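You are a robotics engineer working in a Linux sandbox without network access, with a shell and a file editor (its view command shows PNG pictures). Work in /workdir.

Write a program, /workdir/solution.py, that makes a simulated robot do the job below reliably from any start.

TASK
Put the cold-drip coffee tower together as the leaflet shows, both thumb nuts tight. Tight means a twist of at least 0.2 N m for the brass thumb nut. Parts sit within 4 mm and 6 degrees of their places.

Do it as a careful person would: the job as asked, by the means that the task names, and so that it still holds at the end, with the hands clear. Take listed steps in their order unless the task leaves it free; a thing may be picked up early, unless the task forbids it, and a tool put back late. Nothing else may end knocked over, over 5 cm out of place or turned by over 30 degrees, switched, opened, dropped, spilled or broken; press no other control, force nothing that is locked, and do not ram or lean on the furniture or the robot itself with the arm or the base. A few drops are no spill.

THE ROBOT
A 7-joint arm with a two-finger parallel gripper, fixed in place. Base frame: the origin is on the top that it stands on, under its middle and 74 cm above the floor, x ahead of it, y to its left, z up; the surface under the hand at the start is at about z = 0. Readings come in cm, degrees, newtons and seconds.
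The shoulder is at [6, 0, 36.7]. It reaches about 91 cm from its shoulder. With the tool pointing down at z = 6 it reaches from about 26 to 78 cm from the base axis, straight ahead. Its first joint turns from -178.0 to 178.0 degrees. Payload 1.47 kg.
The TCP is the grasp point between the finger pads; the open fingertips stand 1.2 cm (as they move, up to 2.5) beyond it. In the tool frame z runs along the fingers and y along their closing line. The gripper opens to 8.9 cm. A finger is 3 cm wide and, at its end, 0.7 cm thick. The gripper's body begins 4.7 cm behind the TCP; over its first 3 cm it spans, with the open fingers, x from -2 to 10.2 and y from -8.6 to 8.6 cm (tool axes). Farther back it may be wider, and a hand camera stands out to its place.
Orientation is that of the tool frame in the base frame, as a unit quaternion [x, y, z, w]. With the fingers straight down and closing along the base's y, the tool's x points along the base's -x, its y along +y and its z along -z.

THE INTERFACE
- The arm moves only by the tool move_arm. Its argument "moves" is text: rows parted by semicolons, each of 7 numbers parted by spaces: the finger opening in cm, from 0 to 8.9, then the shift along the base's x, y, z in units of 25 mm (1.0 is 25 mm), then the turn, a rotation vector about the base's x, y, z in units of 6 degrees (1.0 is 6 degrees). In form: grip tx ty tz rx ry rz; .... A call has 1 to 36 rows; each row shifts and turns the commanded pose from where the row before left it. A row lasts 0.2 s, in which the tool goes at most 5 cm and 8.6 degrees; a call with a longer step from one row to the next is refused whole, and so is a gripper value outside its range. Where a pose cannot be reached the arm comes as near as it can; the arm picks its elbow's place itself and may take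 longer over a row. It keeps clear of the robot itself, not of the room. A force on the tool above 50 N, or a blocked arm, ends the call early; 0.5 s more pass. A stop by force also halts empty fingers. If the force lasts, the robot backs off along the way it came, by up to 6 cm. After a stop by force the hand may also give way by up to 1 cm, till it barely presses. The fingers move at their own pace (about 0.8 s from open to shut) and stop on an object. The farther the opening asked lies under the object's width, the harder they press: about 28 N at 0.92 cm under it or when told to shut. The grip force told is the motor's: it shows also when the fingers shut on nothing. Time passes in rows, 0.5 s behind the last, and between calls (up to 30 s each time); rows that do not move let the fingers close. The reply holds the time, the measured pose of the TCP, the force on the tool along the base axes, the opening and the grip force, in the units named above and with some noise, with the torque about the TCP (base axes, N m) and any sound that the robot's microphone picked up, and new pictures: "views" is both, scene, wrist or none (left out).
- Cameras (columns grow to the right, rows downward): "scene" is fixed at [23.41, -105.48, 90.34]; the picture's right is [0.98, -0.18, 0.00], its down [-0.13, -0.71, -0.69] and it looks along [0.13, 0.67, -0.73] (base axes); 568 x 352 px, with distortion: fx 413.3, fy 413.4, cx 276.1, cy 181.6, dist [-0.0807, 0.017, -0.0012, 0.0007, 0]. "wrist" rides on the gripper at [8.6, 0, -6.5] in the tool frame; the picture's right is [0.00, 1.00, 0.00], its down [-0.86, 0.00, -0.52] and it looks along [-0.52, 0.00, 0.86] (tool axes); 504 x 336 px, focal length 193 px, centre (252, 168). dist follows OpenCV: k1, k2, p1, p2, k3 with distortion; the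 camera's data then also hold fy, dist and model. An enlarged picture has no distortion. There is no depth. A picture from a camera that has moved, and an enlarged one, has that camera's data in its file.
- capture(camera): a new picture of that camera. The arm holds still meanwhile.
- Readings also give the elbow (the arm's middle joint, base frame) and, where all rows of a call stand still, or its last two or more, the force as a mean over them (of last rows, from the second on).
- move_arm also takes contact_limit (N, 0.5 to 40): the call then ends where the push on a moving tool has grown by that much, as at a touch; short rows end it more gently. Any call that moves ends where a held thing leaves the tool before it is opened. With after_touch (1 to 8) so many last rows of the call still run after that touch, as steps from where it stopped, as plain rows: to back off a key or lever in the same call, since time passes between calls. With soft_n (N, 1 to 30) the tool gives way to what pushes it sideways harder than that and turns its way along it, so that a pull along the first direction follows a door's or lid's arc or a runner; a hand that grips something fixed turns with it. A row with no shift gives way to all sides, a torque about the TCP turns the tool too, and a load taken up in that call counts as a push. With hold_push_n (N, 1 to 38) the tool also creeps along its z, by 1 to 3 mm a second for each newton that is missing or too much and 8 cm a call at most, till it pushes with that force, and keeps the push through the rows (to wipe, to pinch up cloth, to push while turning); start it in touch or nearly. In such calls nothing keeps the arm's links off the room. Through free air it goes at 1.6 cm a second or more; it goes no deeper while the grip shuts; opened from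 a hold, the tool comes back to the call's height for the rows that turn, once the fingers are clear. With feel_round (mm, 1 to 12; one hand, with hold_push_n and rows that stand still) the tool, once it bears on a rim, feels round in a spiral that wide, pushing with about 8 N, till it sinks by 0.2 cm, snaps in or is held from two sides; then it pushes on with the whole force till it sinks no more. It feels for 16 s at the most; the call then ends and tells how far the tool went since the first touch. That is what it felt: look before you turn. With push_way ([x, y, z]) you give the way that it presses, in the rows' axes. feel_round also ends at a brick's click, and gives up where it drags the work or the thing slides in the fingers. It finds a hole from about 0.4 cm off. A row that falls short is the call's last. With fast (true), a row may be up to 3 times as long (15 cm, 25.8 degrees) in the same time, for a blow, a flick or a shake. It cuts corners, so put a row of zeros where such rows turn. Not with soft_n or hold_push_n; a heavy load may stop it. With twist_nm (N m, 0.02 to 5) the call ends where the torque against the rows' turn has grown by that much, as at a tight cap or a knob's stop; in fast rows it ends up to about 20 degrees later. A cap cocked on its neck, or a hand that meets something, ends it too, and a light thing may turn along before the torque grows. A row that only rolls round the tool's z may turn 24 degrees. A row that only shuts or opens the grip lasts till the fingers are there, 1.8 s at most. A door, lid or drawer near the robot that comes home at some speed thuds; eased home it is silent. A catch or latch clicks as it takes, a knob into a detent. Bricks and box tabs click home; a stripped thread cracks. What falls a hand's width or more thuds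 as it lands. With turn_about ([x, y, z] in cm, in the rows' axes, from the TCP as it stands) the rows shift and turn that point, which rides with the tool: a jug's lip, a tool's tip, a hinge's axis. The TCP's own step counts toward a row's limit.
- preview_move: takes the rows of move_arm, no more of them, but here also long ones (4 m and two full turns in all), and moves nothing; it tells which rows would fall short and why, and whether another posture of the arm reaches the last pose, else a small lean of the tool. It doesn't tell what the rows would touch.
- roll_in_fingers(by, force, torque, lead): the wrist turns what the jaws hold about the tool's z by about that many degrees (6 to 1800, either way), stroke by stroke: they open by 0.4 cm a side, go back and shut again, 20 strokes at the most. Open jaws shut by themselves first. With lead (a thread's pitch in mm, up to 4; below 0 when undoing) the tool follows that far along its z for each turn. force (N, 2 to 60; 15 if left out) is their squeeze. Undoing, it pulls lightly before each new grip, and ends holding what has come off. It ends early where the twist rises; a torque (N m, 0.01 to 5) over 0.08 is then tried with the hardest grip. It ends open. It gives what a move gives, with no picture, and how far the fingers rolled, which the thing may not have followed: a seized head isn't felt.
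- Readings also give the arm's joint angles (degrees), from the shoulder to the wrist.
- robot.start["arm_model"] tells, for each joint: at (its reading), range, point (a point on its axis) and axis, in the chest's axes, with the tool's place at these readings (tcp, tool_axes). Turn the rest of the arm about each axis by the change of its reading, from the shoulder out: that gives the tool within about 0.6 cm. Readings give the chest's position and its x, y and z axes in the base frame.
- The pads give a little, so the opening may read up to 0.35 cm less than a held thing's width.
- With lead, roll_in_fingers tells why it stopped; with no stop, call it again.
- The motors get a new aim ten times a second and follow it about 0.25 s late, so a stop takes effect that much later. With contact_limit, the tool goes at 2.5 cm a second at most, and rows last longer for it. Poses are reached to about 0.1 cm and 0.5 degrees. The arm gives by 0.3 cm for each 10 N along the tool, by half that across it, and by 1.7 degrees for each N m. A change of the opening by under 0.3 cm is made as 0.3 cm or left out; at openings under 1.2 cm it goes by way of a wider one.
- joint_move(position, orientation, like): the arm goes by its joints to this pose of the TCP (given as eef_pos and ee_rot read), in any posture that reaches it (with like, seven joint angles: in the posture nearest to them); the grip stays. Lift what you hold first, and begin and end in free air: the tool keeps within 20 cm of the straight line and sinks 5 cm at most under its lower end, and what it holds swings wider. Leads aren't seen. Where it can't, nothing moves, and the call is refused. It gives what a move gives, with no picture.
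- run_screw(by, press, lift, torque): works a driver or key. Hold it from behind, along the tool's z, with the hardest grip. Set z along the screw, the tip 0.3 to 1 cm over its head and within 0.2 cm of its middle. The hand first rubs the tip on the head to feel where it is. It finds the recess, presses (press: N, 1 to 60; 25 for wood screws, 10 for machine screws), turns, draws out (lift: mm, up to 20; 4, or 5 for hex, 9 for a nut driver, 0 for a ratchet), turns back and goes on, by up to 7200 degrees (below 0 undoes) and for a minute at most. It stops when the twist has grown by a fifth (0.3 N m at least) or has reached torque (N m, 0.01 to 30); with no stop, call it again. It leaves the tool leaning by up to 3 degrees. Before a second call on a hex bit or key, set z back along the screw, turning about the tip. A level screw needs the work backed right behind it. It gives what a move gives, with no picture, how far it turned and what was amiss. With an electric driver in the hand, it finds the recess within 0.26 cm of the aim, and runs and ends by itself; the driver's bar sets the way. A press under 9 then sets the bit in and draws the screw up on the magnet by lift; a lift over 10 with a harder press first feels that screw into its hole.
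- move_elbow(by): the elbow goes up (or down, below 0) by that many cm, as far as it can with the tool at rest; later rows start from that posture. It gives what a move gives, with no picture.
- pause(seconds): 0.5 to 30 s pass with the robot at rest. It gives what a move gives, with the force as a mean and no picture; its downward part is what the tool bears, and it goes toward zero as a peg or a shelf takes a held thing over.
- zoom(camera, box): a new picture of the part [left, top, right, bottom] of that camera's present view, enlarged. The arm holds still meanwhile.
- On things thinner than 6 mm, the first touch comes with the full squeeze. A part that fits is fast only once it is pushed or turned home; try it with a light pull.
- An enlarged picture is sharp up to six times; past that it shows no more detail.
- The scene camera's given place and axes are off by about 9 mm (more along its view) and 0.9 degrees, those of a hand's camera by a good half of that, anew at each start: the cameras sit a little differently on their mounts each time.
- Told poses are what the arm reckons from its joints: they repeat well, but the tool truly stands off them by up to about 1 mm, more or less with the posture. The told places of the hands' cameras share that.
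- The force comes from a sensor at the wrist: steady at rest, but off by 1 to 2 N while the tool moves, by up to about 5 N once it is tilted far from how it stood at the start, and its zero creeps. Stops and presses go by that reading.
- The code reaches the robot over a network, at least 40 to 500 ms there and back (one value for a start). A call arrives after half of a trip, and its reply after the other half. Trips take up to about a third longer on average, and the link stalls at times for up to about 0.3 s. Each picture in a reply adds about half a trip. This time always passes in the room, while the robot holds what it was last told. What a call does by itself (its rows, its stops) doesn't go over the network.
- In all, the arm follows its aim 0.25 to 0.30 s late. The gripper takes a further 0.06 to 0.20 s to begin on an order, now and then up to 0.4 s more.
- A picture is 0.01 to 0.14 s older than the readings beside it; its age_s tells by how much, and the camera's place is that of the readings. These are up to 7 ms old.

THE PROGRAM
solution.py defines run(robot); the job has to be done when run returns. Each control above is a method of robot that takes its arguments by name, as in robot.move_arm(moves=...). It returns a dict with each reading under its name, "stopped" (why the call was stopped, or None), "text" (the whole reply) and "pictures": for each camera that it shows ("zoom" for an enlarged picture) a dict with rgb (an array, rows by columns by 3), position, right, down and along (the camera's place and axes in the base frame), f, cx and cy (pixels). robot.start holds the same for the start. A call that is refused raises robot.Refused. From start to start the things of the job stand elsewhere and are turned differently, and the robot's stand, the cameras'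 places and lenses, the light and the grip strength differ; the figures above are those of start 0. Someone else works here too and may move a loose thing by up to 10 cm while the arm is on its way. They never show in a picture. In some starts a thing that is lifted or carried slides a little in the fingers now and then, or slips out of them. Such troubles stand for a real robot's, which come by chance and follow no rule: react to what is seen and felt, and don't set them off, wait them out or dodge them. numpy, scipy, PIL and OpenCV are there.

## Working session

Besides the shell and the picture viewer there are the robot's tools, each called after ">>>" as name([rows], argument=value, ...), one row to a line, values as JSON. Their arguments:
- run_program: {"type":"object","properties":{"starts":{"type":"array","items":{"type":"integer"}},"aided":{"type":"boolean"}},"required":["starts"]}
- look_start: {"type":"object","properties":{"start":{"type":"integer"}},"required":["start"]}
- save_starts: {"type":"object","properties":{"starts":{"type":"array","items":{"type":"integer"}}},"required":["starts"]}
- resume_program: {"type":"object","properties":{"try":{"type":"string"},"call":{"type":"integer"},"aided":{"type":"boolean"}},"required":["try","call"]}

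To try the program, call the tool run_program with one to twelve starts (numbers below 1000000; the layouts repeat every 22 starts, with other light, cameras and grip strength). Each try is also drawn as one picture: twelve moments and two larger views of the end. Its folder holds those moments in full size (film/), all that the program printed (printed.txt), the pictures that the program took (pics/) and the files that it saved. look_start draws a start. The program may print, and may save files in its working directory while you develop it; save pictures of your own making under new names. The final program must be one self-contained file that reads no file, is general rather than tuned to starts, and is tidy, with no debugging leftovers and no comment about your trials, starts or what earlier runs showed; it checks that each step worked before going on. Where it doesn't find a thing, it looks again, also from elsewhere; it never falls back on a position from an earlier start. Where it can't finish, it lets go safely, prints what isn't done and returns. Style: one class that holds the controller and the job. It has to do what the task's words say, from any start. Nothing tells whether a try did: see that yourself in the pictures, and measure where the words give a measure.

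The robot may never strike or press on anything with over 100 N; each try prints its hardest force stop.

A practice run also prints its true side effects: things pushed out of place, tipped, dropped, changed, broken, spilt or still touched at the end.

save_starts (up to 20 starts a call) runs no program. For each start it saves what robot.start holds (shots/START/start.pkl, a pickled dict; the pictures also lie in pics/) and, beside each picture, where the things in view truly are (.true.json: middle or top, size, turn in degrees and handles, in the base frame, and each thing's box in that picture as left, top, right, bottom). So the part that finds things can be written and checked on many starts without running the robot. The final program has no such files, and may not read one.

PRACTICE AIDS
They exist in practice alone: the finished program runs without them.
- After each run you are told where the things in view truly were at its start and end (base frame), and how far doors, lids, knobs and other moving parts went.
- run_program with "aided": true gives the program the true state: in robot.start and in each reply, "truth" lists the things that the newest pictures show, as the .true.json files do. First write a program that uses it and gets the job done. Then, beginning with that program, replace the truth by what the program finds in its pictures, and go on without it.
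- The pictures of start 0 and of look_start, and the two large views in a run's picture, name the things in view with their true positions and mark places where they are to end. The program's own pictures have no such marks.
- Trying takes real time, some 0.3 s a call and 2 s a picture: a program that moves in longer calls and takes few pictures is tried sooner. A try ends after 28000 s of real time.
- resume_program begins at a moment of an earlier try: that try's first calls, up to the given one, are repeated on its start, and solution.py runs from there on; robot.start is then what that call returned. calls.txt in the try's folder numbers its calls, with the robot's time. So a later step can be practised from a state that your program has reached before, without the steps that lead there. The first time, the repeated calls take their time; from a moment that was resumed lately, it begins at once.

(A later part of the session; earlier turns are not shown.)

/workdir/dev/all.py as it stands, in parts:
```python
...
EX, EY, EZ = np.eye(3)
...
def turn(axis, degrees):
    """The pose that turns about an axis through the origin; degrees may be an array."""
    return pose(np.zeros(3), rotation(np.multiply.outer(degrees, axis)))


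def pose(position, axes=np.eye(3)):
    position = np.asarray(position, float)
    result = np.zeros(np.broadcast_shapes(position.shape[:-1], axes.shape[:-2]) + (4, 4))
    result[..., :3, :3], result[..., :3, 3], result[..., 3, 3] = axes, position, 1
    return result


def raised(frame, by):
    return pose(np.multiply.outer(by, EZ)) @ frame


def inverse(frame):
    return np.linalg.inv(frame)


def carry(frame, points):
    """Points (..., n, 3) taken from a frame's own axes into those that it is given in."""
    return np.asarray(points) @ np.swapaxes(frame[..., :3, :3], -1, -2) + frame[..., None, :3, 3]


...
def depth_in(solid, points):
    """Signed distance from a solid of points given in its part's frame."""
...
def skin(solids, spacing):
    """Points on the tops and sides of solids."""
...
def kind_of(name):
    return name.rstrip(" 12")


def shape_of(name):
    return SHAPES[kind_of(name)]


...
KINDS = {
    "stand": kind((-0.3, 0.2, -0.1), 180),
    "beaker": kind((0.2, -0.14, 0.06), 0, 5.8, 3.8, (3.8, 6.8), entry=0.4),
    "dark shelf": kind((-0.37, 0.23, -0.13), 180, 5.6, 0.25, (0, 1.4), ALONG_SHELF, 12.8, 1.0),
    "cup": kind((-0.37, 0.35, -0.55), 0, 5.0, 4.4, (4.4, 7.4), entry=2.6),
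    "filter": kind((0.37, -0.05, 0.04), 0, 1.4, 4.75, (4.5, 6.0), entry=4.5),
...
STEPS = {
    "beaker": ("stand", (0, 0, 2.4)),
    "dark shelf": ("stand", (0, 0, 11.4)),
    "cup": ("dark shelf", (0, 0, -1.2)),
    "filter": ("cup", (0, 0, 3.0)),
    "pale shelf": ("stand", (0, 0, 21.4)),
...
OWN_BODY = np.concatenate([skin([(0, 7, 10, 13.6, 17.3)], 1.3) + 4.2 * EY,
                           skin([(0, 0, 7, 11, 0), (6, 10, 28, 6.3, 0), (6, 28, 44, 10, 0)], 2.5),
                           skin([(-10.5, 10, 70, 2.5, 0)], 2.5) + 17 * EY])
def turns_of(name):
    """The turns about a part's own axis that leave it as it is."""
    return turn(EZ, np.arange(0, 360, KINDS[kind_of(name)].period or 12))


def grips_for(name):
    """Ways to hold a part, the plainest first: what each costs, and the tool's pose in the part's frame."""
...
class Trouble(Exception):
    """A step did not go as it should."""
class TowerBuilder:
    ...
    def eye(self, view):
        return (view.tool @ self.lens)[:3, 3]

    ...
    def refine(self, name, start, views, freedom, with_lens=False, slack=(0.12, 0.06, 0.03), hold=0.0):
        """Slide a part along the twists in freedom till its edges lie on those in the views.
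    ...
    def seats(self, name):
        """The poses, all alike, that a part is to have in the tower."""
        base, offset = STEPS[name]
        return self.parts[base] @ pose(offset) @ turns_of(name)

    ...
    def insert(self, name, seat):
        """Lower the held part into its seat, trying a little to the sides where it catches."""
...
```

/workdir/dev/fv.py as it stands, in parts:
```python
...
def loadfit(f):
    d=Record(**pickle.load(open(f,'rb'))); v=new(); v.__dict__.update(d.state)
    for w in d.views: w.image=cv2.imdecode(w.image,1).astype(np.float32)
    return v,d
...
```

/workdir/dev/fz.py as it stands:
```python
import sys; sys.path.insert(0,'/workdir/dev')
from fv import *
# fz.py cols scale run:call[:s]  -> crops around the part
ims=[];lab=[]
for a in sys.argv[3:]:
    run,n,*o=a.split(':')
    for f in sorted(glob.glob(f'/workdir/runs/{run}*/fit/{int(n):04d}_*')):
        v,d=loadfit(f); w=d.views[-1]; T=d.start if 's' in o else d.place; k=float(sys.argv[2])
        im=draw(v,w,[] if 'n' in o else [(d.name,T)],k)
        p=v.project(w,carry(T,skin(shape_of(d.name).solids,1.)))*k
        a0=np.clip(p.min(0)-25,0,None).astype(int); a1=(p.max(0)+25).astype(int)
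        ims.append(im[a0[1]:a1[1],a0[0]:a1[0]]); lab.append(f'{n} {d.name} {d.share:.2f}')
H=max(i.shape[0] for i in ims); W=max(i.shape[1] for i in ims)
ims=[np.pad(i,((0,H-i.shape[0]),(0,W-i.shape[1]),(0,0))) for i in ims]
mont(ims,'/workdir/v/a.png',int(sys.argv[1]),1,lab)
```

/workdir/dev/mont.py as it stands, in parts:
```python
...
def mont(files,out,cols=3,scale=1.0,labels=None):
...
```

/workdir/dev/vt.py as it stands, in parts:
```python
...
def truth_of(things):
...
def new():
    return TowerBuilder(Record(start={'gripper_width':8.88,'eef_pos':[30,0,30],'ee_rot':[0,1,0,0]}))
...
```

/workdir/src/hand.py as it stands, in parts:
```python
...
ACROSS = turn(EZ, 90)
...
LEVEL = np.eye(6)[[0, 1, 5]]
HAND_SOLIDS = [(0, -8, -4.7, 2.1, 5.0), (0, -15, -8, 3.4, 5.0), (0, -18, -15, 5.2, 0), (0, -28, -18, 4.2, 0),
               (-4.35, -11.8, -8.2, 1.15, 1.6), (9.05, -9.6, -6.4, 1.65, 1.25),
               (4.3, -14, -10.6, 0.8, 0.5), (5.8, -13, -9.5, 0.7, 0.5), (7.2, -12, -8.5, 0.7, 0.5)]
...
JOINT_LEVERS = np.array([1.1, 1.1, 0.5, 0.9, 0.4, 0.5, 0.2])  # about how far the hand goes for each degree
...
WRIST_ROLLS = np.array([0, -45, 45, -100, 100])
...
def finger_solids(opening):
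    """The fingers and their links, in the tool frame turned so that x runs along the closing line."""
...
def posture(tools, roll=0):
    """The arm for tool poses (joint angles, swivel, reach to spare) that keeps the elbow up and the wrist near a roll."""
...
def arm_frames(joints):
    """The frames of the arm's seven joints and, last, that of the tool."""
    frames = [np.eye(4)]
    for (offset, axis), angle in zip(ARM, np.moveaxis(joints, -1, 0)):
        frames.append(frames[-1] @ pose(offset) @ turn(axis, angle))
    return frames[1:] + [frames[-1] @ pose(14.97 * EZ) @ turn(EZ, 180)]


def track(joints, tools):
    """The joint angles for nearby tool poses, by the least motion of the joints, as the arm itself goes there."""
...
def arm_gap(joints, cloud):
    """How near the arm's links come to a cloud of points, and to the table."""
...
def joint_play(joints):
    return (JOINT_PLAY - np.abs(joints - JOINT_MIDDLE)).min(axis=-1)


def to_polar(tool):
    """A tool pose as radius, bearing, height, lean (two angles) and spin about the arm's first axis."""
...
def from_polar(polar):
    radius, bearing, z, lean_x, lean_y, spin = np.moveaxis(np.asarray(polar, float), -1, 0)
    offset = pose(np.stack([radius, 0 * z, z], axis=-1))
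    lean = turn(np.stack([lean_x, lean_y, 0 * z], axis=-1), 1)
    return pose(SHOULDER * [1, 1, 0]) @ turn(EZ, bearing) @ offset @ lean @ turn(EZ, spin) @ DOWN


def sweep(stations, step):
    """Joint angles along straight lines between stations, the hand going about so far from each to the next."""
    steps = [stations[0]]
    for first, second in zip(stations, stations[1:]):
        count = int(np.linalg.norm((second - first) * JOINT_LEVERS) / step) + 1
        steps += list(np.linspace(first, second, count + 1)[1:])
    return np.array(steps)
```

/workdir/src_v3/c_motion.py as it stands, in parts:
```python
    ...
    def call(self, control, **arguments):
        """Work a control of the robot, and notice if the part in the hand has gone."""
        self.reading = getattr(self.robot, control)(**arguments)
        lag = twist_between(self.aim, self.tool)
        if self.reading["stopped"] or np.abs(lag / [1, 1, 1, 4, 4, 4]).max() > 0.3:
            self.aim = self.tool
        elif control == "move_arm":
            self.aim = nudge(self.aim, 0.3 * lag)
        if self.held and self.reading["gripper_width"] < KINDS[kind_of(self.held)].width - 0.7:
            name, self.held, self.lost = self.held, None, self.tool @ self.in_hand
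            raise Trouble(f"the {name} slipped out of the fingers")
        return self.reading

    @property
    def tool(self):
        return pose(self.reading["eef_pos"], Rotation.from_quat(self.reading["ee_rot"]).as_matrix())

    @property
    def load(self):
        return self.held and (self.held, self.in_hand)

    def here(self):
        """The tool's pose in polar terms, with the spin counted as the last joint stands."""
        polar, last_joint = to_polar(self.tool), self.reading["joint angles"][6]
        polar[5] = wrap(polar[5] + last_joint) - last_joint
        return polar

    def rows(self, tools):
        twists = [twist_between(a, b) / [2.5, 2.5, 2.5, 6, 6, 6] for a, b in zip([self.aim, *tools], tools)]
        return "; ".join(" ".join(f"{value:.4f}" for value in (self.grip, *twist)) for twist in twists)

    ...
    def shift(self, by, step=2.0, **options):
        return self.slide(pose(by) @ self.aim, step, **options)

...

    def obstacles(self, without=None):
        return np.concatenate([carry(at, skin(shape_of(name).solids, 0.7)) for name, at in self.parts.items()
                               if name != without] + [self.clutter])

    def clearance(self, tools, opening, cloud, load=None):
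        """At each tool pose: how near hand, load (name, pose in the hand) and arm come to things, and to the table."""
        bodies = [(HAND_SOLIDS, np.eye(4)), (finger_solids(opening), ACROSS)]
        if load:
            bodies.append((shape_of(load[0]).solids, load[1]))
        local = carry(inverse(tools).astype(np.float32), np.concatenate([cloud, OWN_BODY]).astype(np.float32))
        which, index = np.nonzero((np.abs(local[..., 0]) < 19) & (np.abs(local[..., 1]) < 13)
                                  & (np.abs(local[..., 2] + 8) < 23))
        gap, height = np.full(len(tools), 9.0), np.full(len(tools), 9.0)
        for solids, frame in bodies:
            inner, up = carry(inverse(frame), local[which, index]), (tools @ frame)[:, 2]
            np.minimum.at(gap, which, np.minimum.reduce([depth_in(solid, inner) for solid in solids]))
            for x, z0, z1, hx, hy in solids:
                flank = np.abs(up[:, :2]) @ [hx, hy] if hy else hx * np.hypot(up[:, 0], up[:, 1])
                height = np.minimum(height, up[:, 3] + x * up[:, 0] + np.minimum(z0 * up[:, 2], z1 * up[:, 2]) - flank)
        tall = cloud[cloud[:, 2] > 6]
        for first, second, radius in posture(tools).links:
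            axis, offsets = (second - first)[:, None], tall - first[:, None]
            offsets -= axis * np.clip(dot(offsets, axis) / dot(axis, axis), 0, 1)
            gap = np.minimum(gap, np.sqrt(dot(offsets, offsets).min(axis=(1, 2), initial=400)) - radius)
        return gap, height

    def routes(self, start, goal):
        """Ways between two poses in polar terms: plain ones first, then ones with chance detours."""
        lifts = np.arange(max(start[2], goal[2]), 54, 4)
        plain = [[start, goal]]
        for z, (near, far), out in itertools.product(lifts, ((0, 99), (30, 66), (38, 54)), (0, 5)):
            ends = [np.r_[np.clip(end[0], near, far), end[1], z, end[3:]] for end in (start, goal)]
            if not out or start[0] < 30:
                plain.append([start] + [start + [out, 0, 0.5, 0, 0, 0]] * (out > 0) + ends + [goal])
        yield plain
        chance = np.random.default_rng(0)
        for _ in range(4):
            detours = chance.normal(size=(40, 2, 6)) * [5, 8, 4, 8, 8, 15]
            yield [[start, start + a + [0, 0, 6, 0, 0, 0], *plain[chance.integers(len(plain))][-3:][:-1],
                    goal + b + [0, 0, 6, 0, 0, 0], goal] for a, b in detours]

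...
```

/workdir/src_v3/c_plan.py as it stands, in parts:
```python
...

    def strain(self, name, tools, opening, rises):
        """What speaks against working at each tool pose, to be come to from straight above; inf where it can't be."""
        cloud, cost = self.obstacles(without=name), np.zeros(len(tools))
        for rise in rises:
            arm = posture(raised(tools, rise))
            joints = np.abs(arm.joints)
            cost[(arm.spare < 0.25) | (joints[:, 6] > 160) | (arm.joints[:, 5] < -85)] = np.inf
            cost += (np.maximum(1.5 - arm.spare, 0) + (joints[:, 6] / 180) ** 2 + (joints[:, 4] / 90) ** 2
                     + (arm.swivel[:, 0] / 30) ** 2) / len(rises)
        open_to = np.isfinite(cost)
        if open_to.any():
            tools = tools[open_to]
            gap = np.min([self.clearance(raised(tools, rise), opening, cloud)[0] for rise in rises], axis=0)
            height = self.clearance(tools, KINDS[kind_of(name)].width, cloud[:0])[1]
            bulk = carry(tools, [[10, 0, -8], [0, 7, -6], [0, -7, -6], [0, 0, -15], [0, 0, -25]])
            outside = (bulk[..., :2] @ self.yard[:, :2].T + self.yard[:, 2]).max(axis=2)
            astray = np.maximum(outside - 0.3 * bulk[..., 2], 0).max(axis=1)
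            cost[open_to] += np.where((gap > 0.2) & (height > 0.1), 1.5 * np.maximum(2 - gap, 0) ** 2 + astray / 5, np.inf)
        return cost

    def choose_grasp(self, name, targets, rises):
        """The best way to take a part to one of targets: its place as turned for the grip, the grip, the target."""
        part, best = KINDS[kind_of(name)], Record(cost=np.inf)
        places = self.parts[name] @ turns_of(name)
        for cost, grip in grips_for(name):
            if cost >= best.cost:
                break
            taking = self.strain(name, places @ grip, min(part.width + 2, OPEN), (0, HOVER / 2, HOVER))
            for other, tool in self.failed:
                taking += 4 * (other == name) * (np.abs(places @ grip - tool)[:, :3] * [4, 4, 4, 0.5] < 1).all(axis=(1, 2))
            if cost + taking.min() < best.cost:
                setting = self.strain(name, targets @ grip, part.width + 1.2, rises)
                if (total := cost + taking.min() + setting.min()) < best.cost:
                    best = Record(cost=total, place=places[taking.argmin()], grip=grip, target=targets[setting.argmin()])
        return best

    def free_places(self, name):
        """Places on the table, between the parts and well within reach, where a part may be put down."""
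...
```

```bash
cd /workdir && python3 - <<'E'
p='src/c_motion.py'; s=open(p).read()
a=s.index('    def here(self):'); b=s.index('    def rows(self, tools):')
s=s[:a]+'''    @property
    def joints(self):
        return np.array(self.reading["joint angles"])

'''+s[b:]
a=s.index('    def obstacles(self')
s=s[:a]+'''    def obstacles(self, without=None):
        return np.concatenate([carry(at, skin(shape_of(name).solids, 0.7)) for name, at in self.parts.items()
                               if name != without] + [self.clutter])

    def clearance(self, tools, opening, cloud, load=None):
        """At each tool pose: how near the hand and its load (name, pose in the hand) come to things, and to the table."""
        bodies = [(HAND_SOLIDS, np.eye(4)), (finger_solids(opening), ACROSS)]
        if load:
            bodies.append((shape_of(load[0]).solids, load[1]))
        local = carry(inverse(tools).astype(np.float32), np.concatenate([cloud, OWN_BODY]).astype(np.float32))
        which, index = np.nonzero((np.abs(local[..., 0]) < 19) & (np.abs(local[..., 1]) < 13)
                                  & (np.abs(local[..., 2] + 8) < 23))
        gap, height = np.full(len(tools), 9.0), np.full(len(tools), 9.0)
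        for solids, frame in bodies:
            inner, up = carry(inverse(frame), local[which, index]), (tools @ frame)[:, 2]
            np.minimum.at(gap, which, np.minimum.reduce([depth_in(solid, inner) for solid in solids]))
            for x, z0, z1, hx, hy in solids:
                flank = np.abs(up[:, :2]) @ [hx, hy] if hy else hx * np.hypot(up[:, 0], up[:, 1])
                height = np.minimum(height, up[:, 3] + x * up[:, 0] + np.minimum(z0 * up[:, 2], z1 * up[:, 2]) - flank)
        return gap, height

    def postures(self, tools, rise, cloud):
        """For each tool pose that is come to from straight above: what the best posture costs, and its joints up there."""
        arm = posture(tools[:, None], WRIST_ROLLS)
        joints, gap, play = arm.joints, 9, 90
        for height in np.linspace(0, rise, int(rise / 2.5) + 2):
            joints = track(joints, raised(tools[:, None], height))
            gap, play = np.minimum(gap, arm_gap(joints, cloud)), np.minimum(play, joint_play(joints))
        spare = np.minimum(arm.spare, posture(raised(tools[:, None], rise), WRIST_ROLLS).spare)
        cost = ((arm.swivel / 25) ** 2 + (WRIST_ROLLS / 100) ** 2 + (arm.joints[..., 6] / 180) ** 2
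                + np.maximum(1.5 - spare, 0) + 0.7 * np.maximum(3 - gap, 0) ** 2 + np.maximum(8 - play, 0) / 3)
        cost[(spare < 0.25) | (gap < 0.4) | (play < 2) | (arm.swivel > 45) | (np.abs(arm.joints[..., 6]) > 165)] = np.inf
        return cost.min(axis=1), joints[np.arange(len(tools)), cost.argmin(axis=1)]

    def routes(self, start, goal):
        """Stations in polar terms for ways between two poses: plain ones first, then ones with chance detours."""
        plain = []
        for z, (near, far), out in itertools.product(np.arange(max(start[2], goal[2]), 54, 4),
                                                     ((0, 99), (30, 66), (38, 54)), (0, 5)):
            if not out or start[0] < 30:
                plain.append([start + [out, 0, 0.5, 0, 0, 0]] * (out > 0)
                             + [np.r_[np.clip(end[0], near, far), end[1], z, end[3:]] for end in (start, goal)])
        yield [[]] + plain
        chance = np.random.default_rng(0)
        for _ in range(4 * bool(plain)):
            detours = chance.normal(size=(40, 2, 6)) * [5, 8, 4, 8, 8, 15] + [0, 0, 6, 0, 0, 0]
            yield [[start + a, *plain[chance.integers(len(plain))][-2:], goal + b] for a, b in detours]

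    def ways_to(self, goal):
        """Stations of the joints that lead to a posture well clear of everything, the shortest way first."""
        cloud, opening = self.obstacles(), self.reading["gripper_width"]
        for routes in self.routes(to_polar(self.tool), to_polar(arm_frames(goal)[-1])):
            ways, rated = [], []
            for stations in routes:
                arm = posture(from_polar(stations)) if stations else Record(joints=[], spare=np.ones(1))
                if arm.spare.min() > 0.15:
                    ways.append(without_repeats([self.joints, *arm.joints, goal]))
            for way in sorted(ways, key=lambda way: len(sweep(way, 3))):
                joints = sweep(way, 3)
                if len(rated) > 1 and len(joints) > min(cost for cost, _ in rated):
                    break
                gap = np.min([*self.clearance(arm_frames(joints)[-1], opening, cloud, self.load), arm_gap(joints, cloud)], axis=0)
                if gap[1:].min() > min(0.8, gap[0], gap[-1]) - 0.1 and joint_play(joints[1:]).min() > 0:
                    ease = np.minimum(np.arange(len(gap)), np.arange(len(gap))[::-1])
                    wanted = np.minimum(3.5, min(gap[0], gap[-1]) + ease)
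                    rated.append((len(joints) + 3 * (np.maximum(wanted - gap, 0) ** 2).sum(), way))
            yield from (way for _, way in sorted(rated, key=lambda pair: pair[0]))

    def go(self, way):
        """Take the joints through stations, in legs so short that the robot has no cause to choose another way."""
        for joints in sweep(way, 70)[1:]:
            self.aim = arm_frames(joints)[-1]
            if self.call("joint_move", position=self.aim[:3, 3].tolist(), like=joints.tolist(),
                         orientation=Rotation.from_matrix(self.aim[:3, :3]).as_quat().tolist())["stopped"]:
                self.shift(2 * EZ)
                raise Trouble("the arm was stopped on its way")

    def reach(self, tool, rise=0):
        """Go through free air to a height over a pose, ready to come down to it. False if there is no way."""
        cost, joints = self.postures(tool[None], rise, self.obstacles())
        for refusals in range(4 * bool(np.isfinite(cost[0]))):
            if (way := next(itertools.islice(self.ways_to(joints[0]), refusals, None), None)) is None:
                break
            try:
                self.go(way)
                return True
            except self.robot.Refused:
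                self.aim = self.tool
        return False

    def travel(self, tool, rise):
        if not self.reach(tool, rise):
            raise Trouble("there is no free way for the arm")
'''
s=s.replace('''        elif control == "move_arm":
            self.aim''','''        elif control in ("move_arm", "joint_move"):
            self.aim''')
open(p,'w').write(s)
p='src/hand.py'; s=open(p).read()
s=s.replace('''def sweep(stations, step):''','''def without_repeats(stations):
    """Stations of the joints, less those on the way that hardly differ from the one before or from the last."""
    ends = np.array([stations[0], stations[-1]])
    between = [station for station in stations[1:-1] if np.linalg.norm((ends - station) * JOINT_LEVERS, axis=1).min() > 2]
    return [ends[0], *between, ends[1]]


def sweep(stations, step):''')
s=s.replace('''less those on the way that hardly differ from the one before or from the last''','''less those on the way that hardly differ from the first or the last''')
open(p,'w').write(s)

p='src/c_plan.py'; s=open(p).read()
a=s.index('    def strain(self'); b=s.index('    def choose_grasp')
s=s[:a]+'''    def strain(self, name, tools, opening, rises):
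        """What speaks against working at each tool pose, to be come to from straight above; inf where it can't be."""
        cloud, cost = self.obstacles(without=name), np.full(len(tools), np.inf)
        height = self.clearance(tools, KINDS[kind_of(name)].width, cloud[:0])[1]
        left = np.flatnonzero((height > 0.1) & (posture(tools).spare > 0.25))
        gap = np.full(len(tools), 9.0)
        for rise in rises:
            gap[left] = np.minimum(gap[left], self.clearance(raised(tools[left], rise), opening, cloud)[0])
            left = left[gap[left] > 0.2]
        if len(left):
            bulk = carry(tools[left], [[10, 0, -8], [0, 7, -6], [0, -7, -6], [0, 0, -15], [0, 0, -25]])
            outside = (bulk[..., :2] @ self.yard[:, :2].T + self.yard[:, 2]).max(axis=2)
            astray = np.maximum(outside - 0.3 * bulk[..., 2], 0).max(axis=1)
            cost[left] = self.postures(tools[left], max(rises), cloud)[0] + 1.5 * np.maximum(2 - gap[left], 0) ** 2 + astray / 5
        return cost

'''+s[b:]
open(p,'w').write(s)
E
cat > dev/t_plan.py <<'E'
import sys; sys.path.insert(0,'/workdir/dev')
from vt import *
_f=lambda a,d=0:'['+' '.join(f'{v:.{d}f}' for v in np.ravel(a))+']'
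def setup(s):
    v=new(); th=json.load(open(f'/workdir/shots/{s}/pics/000_scene.true.json'))['things']; v.parts=truth_of(th)
    if v.parts['valve'][2,2]<.2: v.parts['valve'][2,3]=0.15
    v.yard=ConvexHull(v.obstacles()[:,:2]).equations
    return v
if __name__=='__main__':
  for s in map(int,sys.argv[1:]):
    v=setup(s); out=[]; t0=time.time()
    for n in STEPS:
        if n not in v.parts: out.append('  no '+n); v.parts[n]=v.seats(n)[0]; continue
        part=KINDS[kind_of(n)]; rises = np.unique([part.drop, *np.arange(part.drop, part.entry, 3), part.entry + 3])
        for k in range(2):
            r=v.choose_grasp(n,v.seats(n),rises); tag=''
            if r.cost>=12 and k==0:
                d=v.choose_grasp(n,v.free_places(n),(0,7))
                if r.cost>d.cost+6: tag=f'DETOUR({r.cost:.0f})'; r=d
            if r.cost>5 or k or tag or n=='valve': out.append(f'  {n} {tag} {r.cost:.1f} '+(f'pick {_f(to_polar(r.place@r.grip))} put {_f(to_polar(r.target@r.grip))} grip {_f(r.grip[:3,3],1)}' if np.isfinite(r.cost) else ''))
            if not tag: break
            v.parts[n]=r.target
        v.parts[n]=v.seats(n)[0]
    print('start',s,round(time.time()-t0),'s\n'+'\n'.join(out),flush=True)
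E
(timeout 560 python3 dev/t_plan.py 0 1 2 3 4 5 6 7 8 9 > /tmp/p1.txt 2>&1 &  timeout 560 python3 dev/t_plan.py 10 11 12 13 15 16 17 18 19 > /tmp/p2.txt 2>&1; wait); cat /tmp/p1.txt /tmp/p2.txt
```

```text
start 0 12 s
  dark shelf  5.1 pick [17 -33 3 -13 15 -141] put [56 -42 14 1 -20 2] grip [4.3 0.0 2.8]
  pale shelf  5.3 pick [70 -39 2 -0 -0 13] put [47 -43 24 -0 -0 3] grip [-4.5 0.0 2.4]
  valve  inf 
start 1 12 s
  beaker DETOUR(inf) 0.6 pick [74 25 6 -4 -9 -23] put [46 14 6 -5 -9 -29] grip [-0.1 0.0 6.2]
  beaker  1.0 pick [46 14 6 -0 -0 31] put [51 37 8 -0 -0 27] grip [0.0 0.0 5.9]
  valve  3.2 pick [38 82 3 6 19 163] put [51 39 32 -63 5 85] grip [-1.9 -0.0 8.8]
start 2 8 s
  filter  5.8 pick [81 -75 8 -0 -30 -0] put [42 -64 21 -3 -30 -5] grip [-0.4 0.0 7.7]
  valve  3.6 pick [27 -71 3 -0 0 -74] put [42 -62 32 -81 -16 101] grip [-1.6 -0.0 8.3]
start 3 9 s
  dark shelf  7.8 pick [68 18 3 5 -40 7] put [47 35 14 -29 28 -134] grip [-6.8 0.0 2.9]
  cup  7.5 pick [83 26 7 -0 -50 -0] put [42 29 17 -27 -42 -32] grip [-0.4 0.0 7.1]
  valve  1.6 pick [52 64 7 23 20 -137] put [44 29 32 -2 33 4] grip [-1.8 -0.0 9.0]
start 4 11 s
  beaker DETOUR(inf) 0.7 pick [74 -23 6 0 -10 2] put [58 -28 6 -3 -10 -17] grip [-0.1 0.0 6.2]
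  beaker  1.0 pick [59 -28 6 -0 0 -5] put [43 -21 8 -0 -0 40] grip [0.0 0.0 5.9]
  valve  2.0 pick [35 9 3 18 -10 62] put [44 -19 32 -48 41 50] grip [-1.9 -0.0 8.8]
start 5 8 s
  dark shelf  7.8 pick [78 -36 3 -17 -25 -34] put [47 -27 14 -7 -29 -13] grip [4.3 0.0 2.9]
  valve  3.2 pick [44 -4 3 -0 10 -178] put [43 -28 32 63 36 -60] grip [-1.8 -0.0 8.6]
start 6 6 s
  valve  2.8 pick [28 -44 3 12 16 144] put [36 -11 32 11 62 -10] grip [-1.9 -0.0 8.8]
start 7 7 s
  dark shelf  7.8 pick [72 -29 3 30 -26 49] put [40 -18 14 -21 -34 -31] grip [-6.8 0.0 2.9]
  valve  2.8 pick [33 31 3 12 16 143] put [47 -24 32 47 41 -49] grip [-1.9 -0.0 8.8]
start 8 9 s
  cup  7.1 pick [81 21 7 1 -50 1] put [42 34 17 -33 -38 -41] grip [-0.4 0.0 7.1]
  valve  5.2 pick [28 79 3 5 8 -33] put [42 36 31 -91 -18 101] grip [-1.8 0.0 8.0]
start 9 10 s
  beaker DETOUR(inf) 2.3 pick [83 19 6 -2 -40 -3] put [64 38 6 -16 -37 -23] grip [-0.3 0.0 6.5]
  beaker  0.9 pick [64 38 6 -0 0 -11] put [47 33 8 -0 -0 7] grip [0.0 0.0 5.9]
  cup  8.0 pick [76 29 7 19 -57 19] put [48 34 17 -55 24 -114] grip [-0.4 0.0 6.9]
  valve  3.4 pick [44 58 3 6 19 163] put [49 32 32 49 39 -52] grip [-1.9 -0.0 8.8]
start 10 7 s
  valve  2.1 pick [53 48 3 20 2 94] put [45 25 32 -40 49 39] grip [-1.9 -0.0 8.8]
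start 11 6 s
  cup  7.4 pick [76 28 7 -19 -57 -19] put [43 18 17 -25 -54 -25] grip [-0.4 0.0 6.9]
  valve  1.9 pick [51 55 3 20 4 100] put [44 16 32 46 43 -47] grip [-1.9 -0.0 8.8]
start 12 8 s
  valve  3.0 pick [37 -26 3 -2 20 -174] put [30 -80 32 -15 61 14] grip [-1.9 -0.0 8.8]
start 13 9 s
  valve  inf 
start 15 7 s
  dark shelf  9.6 pick [72 2 3 38 -14 70] put [34 3 14 12 -38 18] grip [-6.8 0.0 2.9]
  valve  2.2 pick [44 34 3 -12 16 -143] put [42 8 32 -38 50 37] grip [-1.9 -0.0 8.8]
start 16 7 s
  beaker DETOUR(inf) 6.0 pick [84 26 6 5 -50 5] put [45 44 6 1 -50 1] grip [-0.3 0.0 6.4]
  beaker  1.0 pick [45 44 6 -0 -0 1] put [54 28 8 -0 -0 31] grip [0.0 0.0 5.9]
  valve  2.1 pick [38 31 3 19 7 112] put [54 26 32 63 3 -87] grip [-1.9 -0.0 8.8]
start 17 13 s
  beaker DETOUR(inf) 1.2 pick [77 -27 6 0 -20 1] put [54 -38 6 3 -20 8] grip [-0.2 0.0 6.3]
  beaker  1.0 pick [54 -38 6 -0 0 -16] put [42 -21 8 -0 0 -16] grip [0.0 0.0 5.9]
  valve  inf 
start 18 8 s
  valve  2.4 pick [43 32 3 -11 17 -148] put [36 -10 32 -5 63 4] grip [-1.9 -0.0 8.8]
start 19 6 s
  filter  5.6 pick [80 27 8 3 -30 6] put [43 36 21 -9 -29 -17] grip [-0.4 0.0 7.7]
  valve  3.4 pick [37 59 3 27 -53 27] put [45 36 33 2 23 -5] grip [-1.6 -0.0 9.1]
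```

```bash
cd /workdir && cat > /tmp/t.py <<'E'
import sys; sys.path.insert(0,'/workdir/dev')
from t_plan import *
from t_plan import _f
np.set_printoptions(suppress=True,linewidth=200)
ims=[]
for s in (0,13,17):
    v=setup(s)
    for built in (0,1):
        if built:
            for n in list(STEPS)[:-1]: v.parts[n]=v.seats(n)[0]
        V=v.parts['valve']; knob=carry(V,[[0,0,7.9]])[0]; print(s,'tip',_f(V[:3,3],1),'knob',_f(knob,1),'polar',_f(to_polar(pose(knob))[:2]),'dir',np.degrees(np.arctan2(V[1,2],V[0,2])).round(),'holder',_f(v.parts['holder'][:3,3],1),'stand',_f(to_polar(v.parts['stand'])[:2]))
        cloud=v.obstacles(without='valve'); pl=V@turns_of('valve')
        for c,g in grips_for('valve'):
            T=pl@g; h=v.clearance(T,2.2,cloud[:0])[1]; T=T[h>.1]
            if not len(T): continue
            sp=posture(T).spare; gap=np.min([v.clearance(raised(T,r),4.2,cloud)[0] for r in (0,3.5,7)],0); pc=v.postures(T,7,cloud)[0]
            if sp.max()>0 and gap.max()>-.5: print('  ',round(c,1),_f(to_polar(T[0])),'spare',_f(sp,1),'gap',_f(gap,1),'post',_f(pc,1))
    ims.append(cv2.cvtColor(cv2.imread(f'/workdir/shots/{s}/pics/000_scene.png'),cv2.COLOR_BGR2RGB))
mont(ims,'/workdir/v/a.png',3,1.0,labels=['0','13','17'])
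E
rm -f v/a.png; python3 /tmp/t.py
```

```text
0 tip [57.5 -67.6 0.1] knob [58.8 -59.8 1.1] polar [80 -49] dir 80.0 holder [48.4 -61.9 0.0] stand [52 -42]
0 tip [57.5 -67.6 0.1] knob [58.8 -59.8 1.1] polar [80 -49] dir 80.0 holder [48.4 -61.9 0.0] stand [52 -42]
13 tip [45.3 22.4 0.1] knob [39.3 27.5 1.1] polar [43 40] dir 139.0 holder [39.9 22.9 0.0] stand [37 -19]
   0.0 [43 40 3 -40 -6 -81] spare [24.6] gap [-0.3] post [0.9]
   0.2 [43 41 3 -49 -7 -82] spare [22.6] gap [-0.3] post [0.9]
   0.2 [43 40 3 -30 -5 -81] spare [26.8] gap [-0.3] post [0.9]
   0.6 [43 41 3 -59 -9 -82] spare [20.4] gap [-0.3] post [0.9]
   0.6 [43 40 3 -20 -3 -81] spare [28.1] gap [-0.3] post [0.8]
   1.4 [43 40 3 -10 -2 -81] spare [28.5] gap [-0.3] post [0.4]
   2.6 [43 40 3 -0 0 -81] spare [28.1] gap [-0.3] post [0.2]
   3.0 [43 40 3 0 -0 99] spare [28.1] gap [-0.3] post [0.3]
   3.5 [43 39 3 10 2 100] spare [27.1] gap [-0.3] post [0.5]
   3.5 [43 40 3 -10 -2 99] spare [28.5] gap [-0.3] post [0.3]
   4.0 [43 39 3 20 3 100] spare [25.5] gap [-0.3] post [0.7]
   4.0 [43 39 3 10 2 -80] spare [27.1] gap [-0.3] post [0.2]
   4.0 [43 40 3 -20 -3 99] spare [28.1] gap [-0.3] post [0.3]
   4.5 [43 39 3 30 5 100] spare [23.3] gap [-0.3] post [0.8]
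   4.5 [43 40 3 -30 -5 99] spare [26.8] gap [-0.3] post [0.2]
   5.0 [43 39 3 39 7 100] spare [20.7] gap [-0.5] post [0.8]
   5.8 [43 39 3 20 3 -80] spare [25.5] gap [-0.3] post [0.2]
   7.8 [43 39 3 30 5 -80] spare [23.3] gap [-0.3] post [0.2]
13 tip [45.3 22.4 0.1] knob [39.3 27.5 1.1] polar [43 40] dir 139.0 holder [39.9 22.9 0.0] stand [37 -19]
   0.0 [43 40 3 -40 -6 -81] spare [24.6] gap [-0.3] post [0.9]
   0.2 [43 41 3 -49 -7 -82] spare [22.6] gap [-0.3] post [0.9]
   0.2 [43 40 3 -30 -5 -81] spare [26.8] gap [-0.3] post [0.9]
   0.6 [43 41 3 -59 -9 -82] spare [20.4] gap [-0.3] post [0.9]
   0.6 [43 40 3 -20 -3 -81] spare [28.1] gap [-0.3] post [0.8]
   1.4 [43 40 3 -10 -2 -81] spare [28.5] gap [-0.3] post [0.4]
   2.6 [43 40 3 -0 0 -81] spare [28.1] gap [-0.3] post [0.2]
   3.0 [43 40 3 0 -0 99] spare [28.1] gap [-0.3] post [0.3]
   3.5 [43 39 3 10 2 100] spare [27.1] gap [-0.3] post [0.5]
   3.5 [43 40 3 -10 -2 99] spare [28.5] gap [-0.3] post [0.3]
   4.0 [43 39 3 20 3 100] spare [25.5] gap [-0.3] post [0.7]
   4.0 [43 39 3 10 2 -80] spare [27.1] gap [-0.3] post [0.2]
   4.0 [43 40 3 -20 -3 99] spare [28.1] gap [-0.3] post [0.3]
   4.5 [43 39 3 30 5 100] spare [23.3] gap [-0.3] post [0.8]
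   4.5 [43 40 3 -30 -5 99] spare [26.8] gap [-0.3] post [0.2]
   5.0 [43 39 3 39 7 100] spare [20.7] gap [-0.5] post [0.8]
   5.8 [43 39 3 20 3 -80] spare [25.5] gap [-0.3] post [0.2]
   7.8 [43 39 3 30 5 -80] spare [23.3] gap [-0.3] post [0.2]
17 tip [22.5 21.8 0.1] knob [15.1 24.3 1.1] polar [26 70] dir 161.0 holder [32.9 15.9 0.0] stand [42 -21]
   4.0 [26 69 3 20 1 92] spare [42.7] gap [-0.2] post [1.0]
   4.5 [26 69 3 30 1 92] spare [40.5] gap [-0.3] post [1.5]
   5.0 [26 69 3 40 2 92] spare [36.7] gap [-0.3] post [1.2]
   5.5 [26 68 3 50 2 93] spare [33.4] gap [-0.2] post [2.3]
   5.8 [26 69 3 20 1 -88] spare [42.7] gap [-0.2] post [0.3]
   6.0 [26 68 3 60 3 93] spare [30.0] gap [-0.1] post [1.7]
   7.8 [26 69 3 30 1 -88] spare [40.5] gap [-0.3] post [0.2]
17 tip [22.5 21.8 0.1] knob [15.1 24.3 1.1] polar [26 70] dir 161.0 holder [32.9 15.9 0.0] stand [42 -21]
   4.0 [26 69 3 20 1 92] spare [42.7] gap [-0.2] post [1.0]
   4.5 [26 69 3 30 1 92] spare [40.5] gap [-0.3] post [1.5]
   5.0 [26 69 3 40 2 92] spare [36.7] gap [-0.3] post [1.2]
   5.5 [26 68 3 50 2 93] spare [33.4] gap [-0.2] post [2.3]
   5.8 [26 69 3 20 1 -88] spare [42.7] gap [-0.2] post [0.3]
   6.0 [26 68 3 60 3 93] spare [30.0] gap [-0.1] post [1.7]
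   7.8 [26 69 3 30 1 -88] spare [40.5] gap [-0.3] post [0.2]
```

View /workdir/v/a.png

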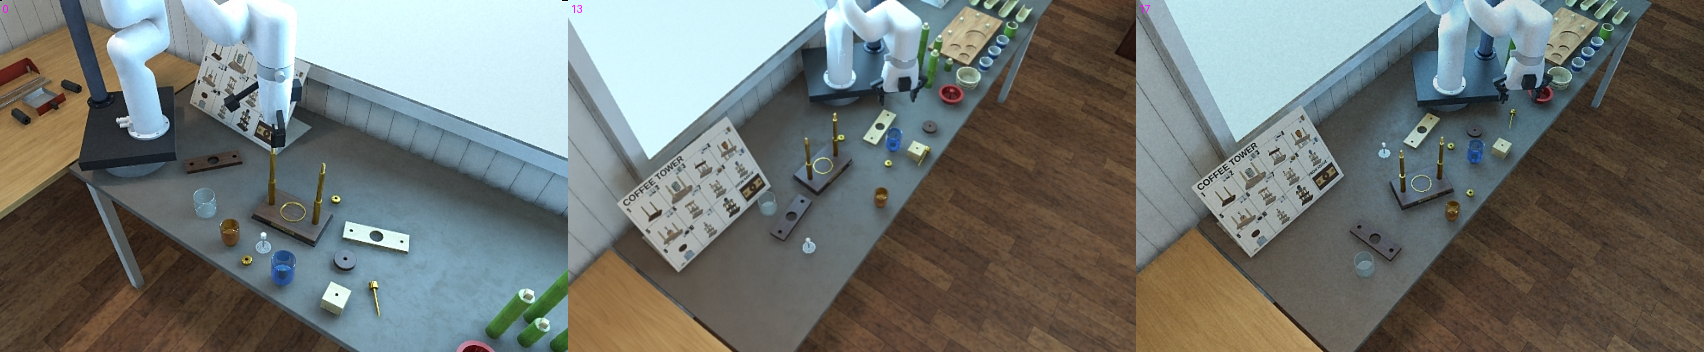

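```bash
cd /workdir && cat > /tmp/t.py <<'E'
import sys; sys.path.insert(0,'/workdir/dev')
from t_plan import *
from t_plan import _f
np.set_printoptions(suppress=True,linewidth=200)
v=setup(0)
for n in list(STEPS)[:-1]: v.parts[n]=v.seats(n)[0]
V=v.parts['valve']; cloud=v.obstacles(without='valve')
for c,g in grips_for('valve'):
    if c>3: continue
    T=V@turn(EZ,np.array([-24,-12,0,12,24]))@g
    print(round(c,1),_f(to_polar(T[2])),'spare',_f(posture(T).spare,1),'h',_f(v.clearance(T,2.2,cloud[:0])[1],2),'post',_f(v.postures(T,7,cloud)[0],1),_f(v.postures(T,7,cloud[cloud[:,2]<3])[0],1))
for s in (13,17):
    v=setup(s); V=v.parts['valve']; cloud=v.obstacles(without='valve')
    for c,g in grips_for('valve'):
        T=V@turn(EZ,np.array([-12,0,12]))@g
        gaps=[np.min([v.clearance(raised(T,r),o,cloud)[0] for r in (0,3.5,7)],0) for o in (4.2,2.9)]
        if np.max(gaps)>.2: print(s,round(c,1),_f(to_polar(T[1])),_f(gaps[0],1),_f(gaps[1],1))
E
python3 /tmp/t.py
```

```text
0.0 [79 -48 3 -31 -25 -52] spare [3.3 1.6 -0.6 -3.6 -6.7] h [-0.45 -0.15 0.20 -0.15 -0.45] post [inf inf inf inf inf] [0.8 0.4 inf inf inf]
0.2 [79 -48 3 -39 -31 -52] spare [2.6 1.5 -0.1 -2.4 -5.0] h [-0.45 -0.15 0.20 -0.15 -0.45] post [inf inf inf inf inf] [1.1 0.9 inf inf inf]
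0.2 [79 -48 3 -24 -19 -52] spare [3.5 1.2 -1.7 -5.1 -8.8] h [-0.44 -0.15 0.20 -0.15 -0.44] post [inf inf inf inf inf] [0.5 0.6 inf inf inf]
0.6 [79 -48 3 -47 -37 -52] spare [1.9 1.0 -0.1 -1.9 -3.7] h [-0.45 -0.15 0.20 -0.15 -0.45] post [inf inf inf inf inf] [1.3 1.4 inf inf inf]
0.6 [79 -48 3 -16 -12 -52] spare [2.9 0.2 -3.1 -7.0 -11.1] h [-0.44 -0.15 0.20 -0.15 -0.44] post [inf inf inf inf inf] [0.1 inf inf inf inf]
1.4 [79 -48 3 -8 -6 -52] spare [1.4 -1.5 -5.2 -9.4 -13.7] h [-0.43 -0.15 0.20 -0.15 -0.43] post [5.1 inf inf inf inf] [0.2 inf inf inf inf]
2.6 [80 -48 3 -0 0 -52] spare [-0.8 -4.0 -7.8 -12.1 -16.5] h [-0.46 -0.16 0.20 -0.16 -0.46] post [inf inf inf inf inf] [inf inf inf inf inf]
3.0 [80 -48 3 0 -0 128] spare [-0.8 -4.0 -7.8 -12.1 -16.5] h [-0.46 -0.16 0.20 -0.16 -0.46] post [inf inf inf inf inf] [inf inf inf inf inf]
17 4.5 [26 69 3 30 1 92] [-0.2 -0.3 0.0] [-0.1 0.0 0.3]
17 5.0 [26 69 3 40 2 92] [-0.2 -0.3 0.0] [0.0 0.4 0.6]
17 5.5 [26 68 3 50 2 93] [-0.2 -0.2 0.0] [0.1 0.4 0.6]
17 6.0 [26 68 3 60 3 93] [-0.2 -0.1 0.0] [0.1 0.4 0.5]
17 7.8 [26 69 3 30 1 -88] [-0.2 -0.3 0.0] [-0.1 0.0 0.3]
```

```bash
cd /workdir && cat dev/fv.py; grep -n "inspect stand\|let_go nut\|=====  *nut\|stopped: row" runs/020_start6/log.txt | sed -n 1,40p | cut -c1-110; rm -f v/a.png; python3 dev/fv.py 020_start2 2 1.2 274 328
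```

```text
import sys; sys.path.insert(0,'/workdir/dev')
from vt import *
def loadfit(f):
    d=Record(**pickle.load(open(f,'rb'))); v=new(); v.__dict__.update(d.state)
    for w in d.views: w.image=cv2.imdecode(w.image,1).astype(np.float32)
    return v,d
if __name__=='__main__':
    run=sys.argv[1]; ims=[]; lab=[]
    for n in sys.argv[4:]:
        for f in sorted(glob.glob(f'/workdir/runs/{run}/fit/{int(n):04d}_*')):
            v,d=loadfit(f); ims.append(draw(v,d.views[-1],[(d.name,d.place)],1.5)); lab.append(f'{n} {d.name} {d.share:.2f}')
    mont(ims,'/workdir/v/a.png',int(sys.argv[2]),float(sys.argv[3])/1.5,lab)
5:[84 141s] inspect stand True q0.98 [-0.01 0.01 -0.06]
12:[115 186s] inspect stand True q0.87 [0.01 0.01 -0.00]
32:[222 362s] inspect stand True q0.89 [-0.01 -0.04 0.08]
37:[237 386s] ===== nut 1 t 385.2
39:[256 410s] inspect stand True q0.89 [0.02 -0.00 -0.14]
42:[272 429s] let_go nut 1 at [-0.04 0.03 0.76 -0.01 0.08 -0.10]
49:[285 652s] ===== nut 2 t 618.0
51:[304 678s] inspect stand True q0.79 [0.01 0.02 -0.13]
54:[317 694s] let_go nut 2 at [-0.04 0.02 0.76 0.08 -0.24 -0.15]
```

View /workdir/v/a.png

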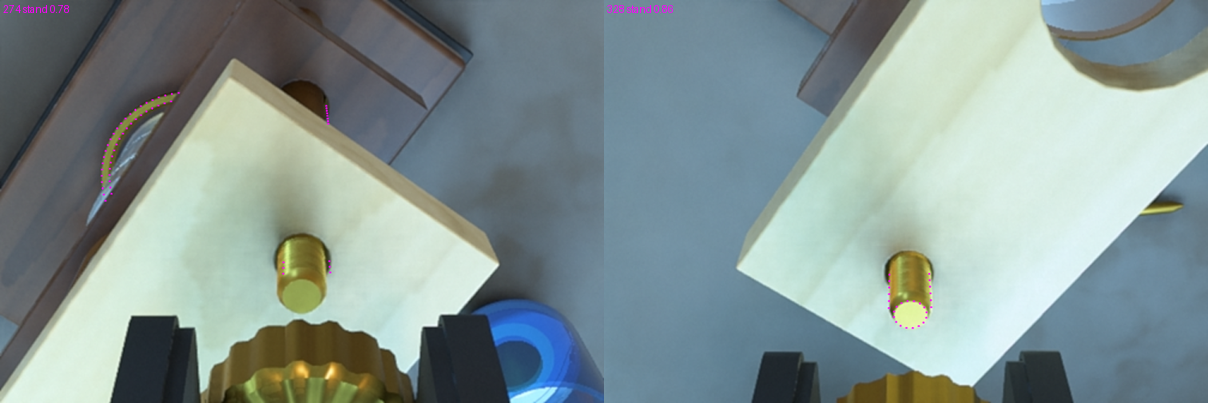

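```bash
cd /workdir && cat > /tmp/t.py <<'E'
import sys; sys.path.insert(0,'/workdir/dev')
from fv import *
_f=lambda a,d=2:'['+' '.join(f'{v:.{d}f}' for v in np.ravel(a))+']'
for run in ('020_start2','020_start11','020_start6'):
    k=0
    for f in sorted(glob.glob(f'/workdir/runs/{run}/fit/*')):
        if 'nut' in f or 'stand' in f:
            v,d=loadfit(f); w=d.views[-1]
            if d.name=='stand':
                if 'nut' in str(v.held):
                    st=pose(STEPS[v.held][1]); out=[]
                    for fr in (LEVEL,np.eye(6)[[0,1,2,5]]):
                        P,q=v.refine('pale shelf',v.parts['pale shelf'],[w],fr,hold=.3); out.append(_f((inverse(w.tool)@P@pose(st[:3,3]*[1,1,0]*np.sign(P[:3,0]@d.place[:3,0])))[:3,3]))
                    print(run,f[-16:-4],'stud',_f((inverse(w.tool)@d.place@st@pose(-1.4*EZ))[:3,3]),'shelf',*out); k=0
            elif v.held:
                k+=1
                if k<4 or len(d.freedom)==2: print('   ',f[-14:-4],len(d.freedom),_f((inverse(w.tool)@d.place)[:3,3]),'tilt %.1f'%np.degrees(np.arcsin((inverse(w.tool)@d.place)[0,2])),'q%.2f'%d.share)
E
python3 /tmp/t.py
```

```text
    /0268_nut1 2 [-0.32 0.00 3.13] tilt 10.0 q0.90
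020_start2 t/0274_stand stud [-1.43 0.01 8.83] shelf [-1.36 -0.06 8.79] [-1.36 -0.06 8.79]
    /0276_nut1 4 [-0.32 0.00 3.14] tilt 9.5 q0.89
    /0282_nut1 4 [-0.33 0.01 3.14] tilt 9.6 q0.90
    /0285_nut1 4 [-0.34 0.01 3.15] tilt 9.5 q0.91
    /0322_nut2 2 [-0.09 0.01 2.78] tilt -0.2 q0.83
020_start2 t/0328_stand stud [-0.21 0.00 8.56] shelf [-0.13 -0.02 8.51] [-0.16 -0.02 8.57]
    /0330_nut2 4 [-0.11 0.01 2.77] tilt 0.5 q0.85
    /0336_nut2 4 [-0.12 0.01 2.77] tilt 0.6 q0.87
    /0340_nut2 4 [-0.12 0.01 2.77] tilt 0.7 q0.85
    /0261_nut1 2 [0.02 -0.02 2.90] tilt 0.1 q0.88
020_start11 t/0267_stand stud [0.05 0.03 8.74] shelf [0.10 -0.01 8.74] [0.08 -0.01 8.80]
    /0269_nut1 4 [0.01 -0.02 2.91] tilt 0.3 q0.85
    /0274_nut1 4 [0.01 -0.02 2.92] tilt 0.3 q0.85
    /0303_nut2 2 [-0.02 -0.00 2.78] tilt -0.1 q0.86
020_start11 t/0309_stand stud [0.03 -0.02 8.47] shelf [0.13 0.02 8.47] [0.10 0.03 8.54]
    /0311_nut2 4 [-0.03 0.00 2.78] tilt 0.5 q0.87
    /0316_nut2 4 [-0.04 0.00 2.79] tilt 0.4 q0.86
    /0320_nut2 4 [-0.04 0.00 2.79] tilt 0.4 q0.86
    /0250_nut1 2 [-0.05 -0.01 2.84] tilt 0.2 q0.88
020_start6 t/0256_stand stud [-0.13 -0.04 8.61] shelf [-0.09 -0.05 8.59] [-0.11 -0.05 8.64]
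    /0258_nut1 4 [-0.07 -0.00 2.84] tilt 0.8 q0.87
    /0263_nut1 4 [-0.07 -0.00 2.84] tilt 0.7 q0.86
    /0266_nut1 4 [-0.07 -0.01 2.84] tilt 0.8 q0.84
    /0298_nut2 2 [-0.38 -0.01 3.18] tilt 9.8 q0.91
020_start6 t/0304_stand stud [-1.43 0.00 8.85] shelf [-1.31 -0.08 8.85] [-1.33 -0.08 8.88]
    /0306_nut2 4 [-0.38 -0.01 3.18] tilt 9.6 q0.89
    /0311_nut2 4 [-0.38 -0.01 3.19] tilt 9.5 q0.90
    /0314_nut2 4 [-0.39 -0.01 3.19] tilt 9.5 q0.89
```

```bash
cd /workdir && cat > /tmp/t.py <<'E'
import sys; sys.path.insert(0,'/workdir/dev')
from fv import *
_f=lambda a,d=2:'['+' '.join(f'{v:.{d}f}' for v in np.ravel(a))+']'
for run in ('020_start2','020_start11','020_start6'):
    for f in sorted(glob.glob(f'/workdir/runs/{run}/fit/*')):
        if 'nut' in f or 'stand' in f or 'pale' in f:
            v,d=loadfit(f); w=d.views[-1]
            if d.name=='stand' or (d.name=='pale shelf' and d.place[2,3]>20 and v.held!=d.name):
                p=carry(d.place,[[-6.8,0,0],[6.8,0,0]]); print(run[-3:],f[-16:-4],v.held,_f(p[np.argsort(p[:,1]),:2]),'z%.2f'%d.place[2,3],'tool x',_f(w.tool[:2,0],1))
            elif not v.held and d.place[2,3]>20:
                P,q=v.refine(d.name,d.place,[w],np.eye(6)[:3],hold=.1)
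                print('      ',f[-14:-4],_f(d.place[:3,3]),'xyz',_f(P[:3,3]),'q%.2f'%d.share,'tool x',_f(w.tool[:2,0],1))
E
python3 /tmp/t.py
```

```text
rt2 t/0084_stand beaker [23.98 -44.79 24.81 -31.22] z0.00 tool x [0.5 -0.8]
rt2 t/0120_stand dark shelf [23.96 -44.77 24.82 -31.19] z0.00 tool x [-0.1 -1.0]
rt2 t/0236_stand pale shelf [23.96 -44.79 24.80 -31.21] z0.00 tool x [-0.1 -1.0]
rt2 55_paleshelf None [23.99 -44.83 24.80 -31.25] z21.45 tool x [-0.1 -1.0]
rt2 t/0274_stand nut 1 [23.89 -44.80 24.89 -31.24] z0.00 tool x [0.5 -0.8]
       /0300_nut1 [23.96 -44.79 23.60] xyz [23.96 -44.76 23.54] q0.92 tool x [0.3 -0.9]
       /0309_nut1 [23.93 -44.80 22.78] xyz [23.94 -44.79 22.77] q0.89 tool x [-0.8 -0.5]
rt2 t/0328_stand nut 2 [23.89 -44.80 24.81 -31.23] z0.00 tool x [0.5 -0.8]
       /0368_nut2 [24.77 -31.23 23.60] xyz [24.74 -31.18 23.51] q0.87 tool x [0.5 -0.8]
       /0377_nut2 [24.76 -31.22 22.74] xyz [24.74 -31.18 22.65] q0.91 tool x [0.5 -0.8]
rt2 97_paleshelf tank [23.91 -44.79 24.81 -31.22] z21.45 tool x [0.4 -0.9]
t11 t/0084_stand beaker [45.31 6.64 48.37 19.89] z0.00 tool x [0.8 0.7]
t11 t/0115_stand dark shelf [45.29 6.59 48.35 19.84] z0.00 tool x [0.2 0.9]
t11 t/0229_stand pale shelf [45.30 6.64 48.37 19.88] z0.00 tool x [0.2 1.0]
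t11 48_paleshelf None [45.36 6.68 48.45 19.93] z21.40 tool x [0.2 1.0]
t11 t/0267_stand nut 1 [45.32 6.60 48.37 19.85] z0.00 tool x [1.0 0.1]
       /0281_nut1 [45.35 6.59 23.60] xyz [45.30 6.58 23.49] q0.91 tool x [1.0 0.1]
       /0290_nut1 [45.32 6.59 22.79] xyz [45.31 6.60 22.76] q0.86 tool x [0.5 -0.8]
t11 t/0309_stand nut 2 [45.28 6.64 48.36 19.89] z0.00 tool x [0.9 0.5]
       /0354_nut2 [48.39 19.90 23.60] xyz [48.34 19.87 23.49] q0.89 tool x [0.9 0.5]
       /0363_nut2 [48.38 19.89 22.77] xyz [48.33 19.86 22.66] q0.88 tool x [0.9 0.5]
t11 83_paleshelf tank [45.32 6.67 48.45 19.90] z21.40 tool x [1.0 0.3]
rt6 t/0084_stand beaker [44.14 -10.82 34.52 -1.20] z0.00 tool x [1.0 -0.2]
rt6 t/0115_stand dark shelf [44.14 -10.80 34.53 -1.18] z0.00 tool x [0.7 -0.7]
rt6 t/0222_stand pale shelf [44.15 -10.84 34.52 -1.23] z0.00 tool x [0.7 -0.7]
rt6 37_paleshelf None [44.18 -10.85 34.59 -1.21] z21.42 tool x [0.7 -0.7]
rt6 t/0256_stand nut 1 [44.15 -10.85 34.55 -1.22] z0.00 tool x [0.9 -0.4]
       /0276_nut1 [44.16 -10.85 23.60] xyz [44.12 -10.84 23.54] q0.92 tool x [0.9 -0.4]
       /0285_nut1 [44.18 -10.83 22.79] xyz [44.18 -10.82 22.77] q0.93 tool x [0.7 -0.7]
rt6 t/0304_stand nut 2 [44.15 -10.85 34.57 -1.19] z0.00 tool x [0.9 -0.4]
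       /0321_nut2 [34.61 -1.21 23.60] xyz [34.56 -1.21 23.53] q0.90 tool x [1.0 0.1]
       /0330_nut2 [34.59 -1.22 22.78] xyz [34.58 -1.21 22.76] q0.91 tool x [0.3 -1.0]
rt6 50_paleshelf tank [44.23 -10.81 34.65 -1.15] z21.42 tool x [1.0 -0.2]
```

```bash
cd /workdir && rm -f v/a.png; python3 dev/fz.py 2 3.0 020_start2:336 020_start11:316 020_start2:377 020_start2:309
```

```text
(no output)
```

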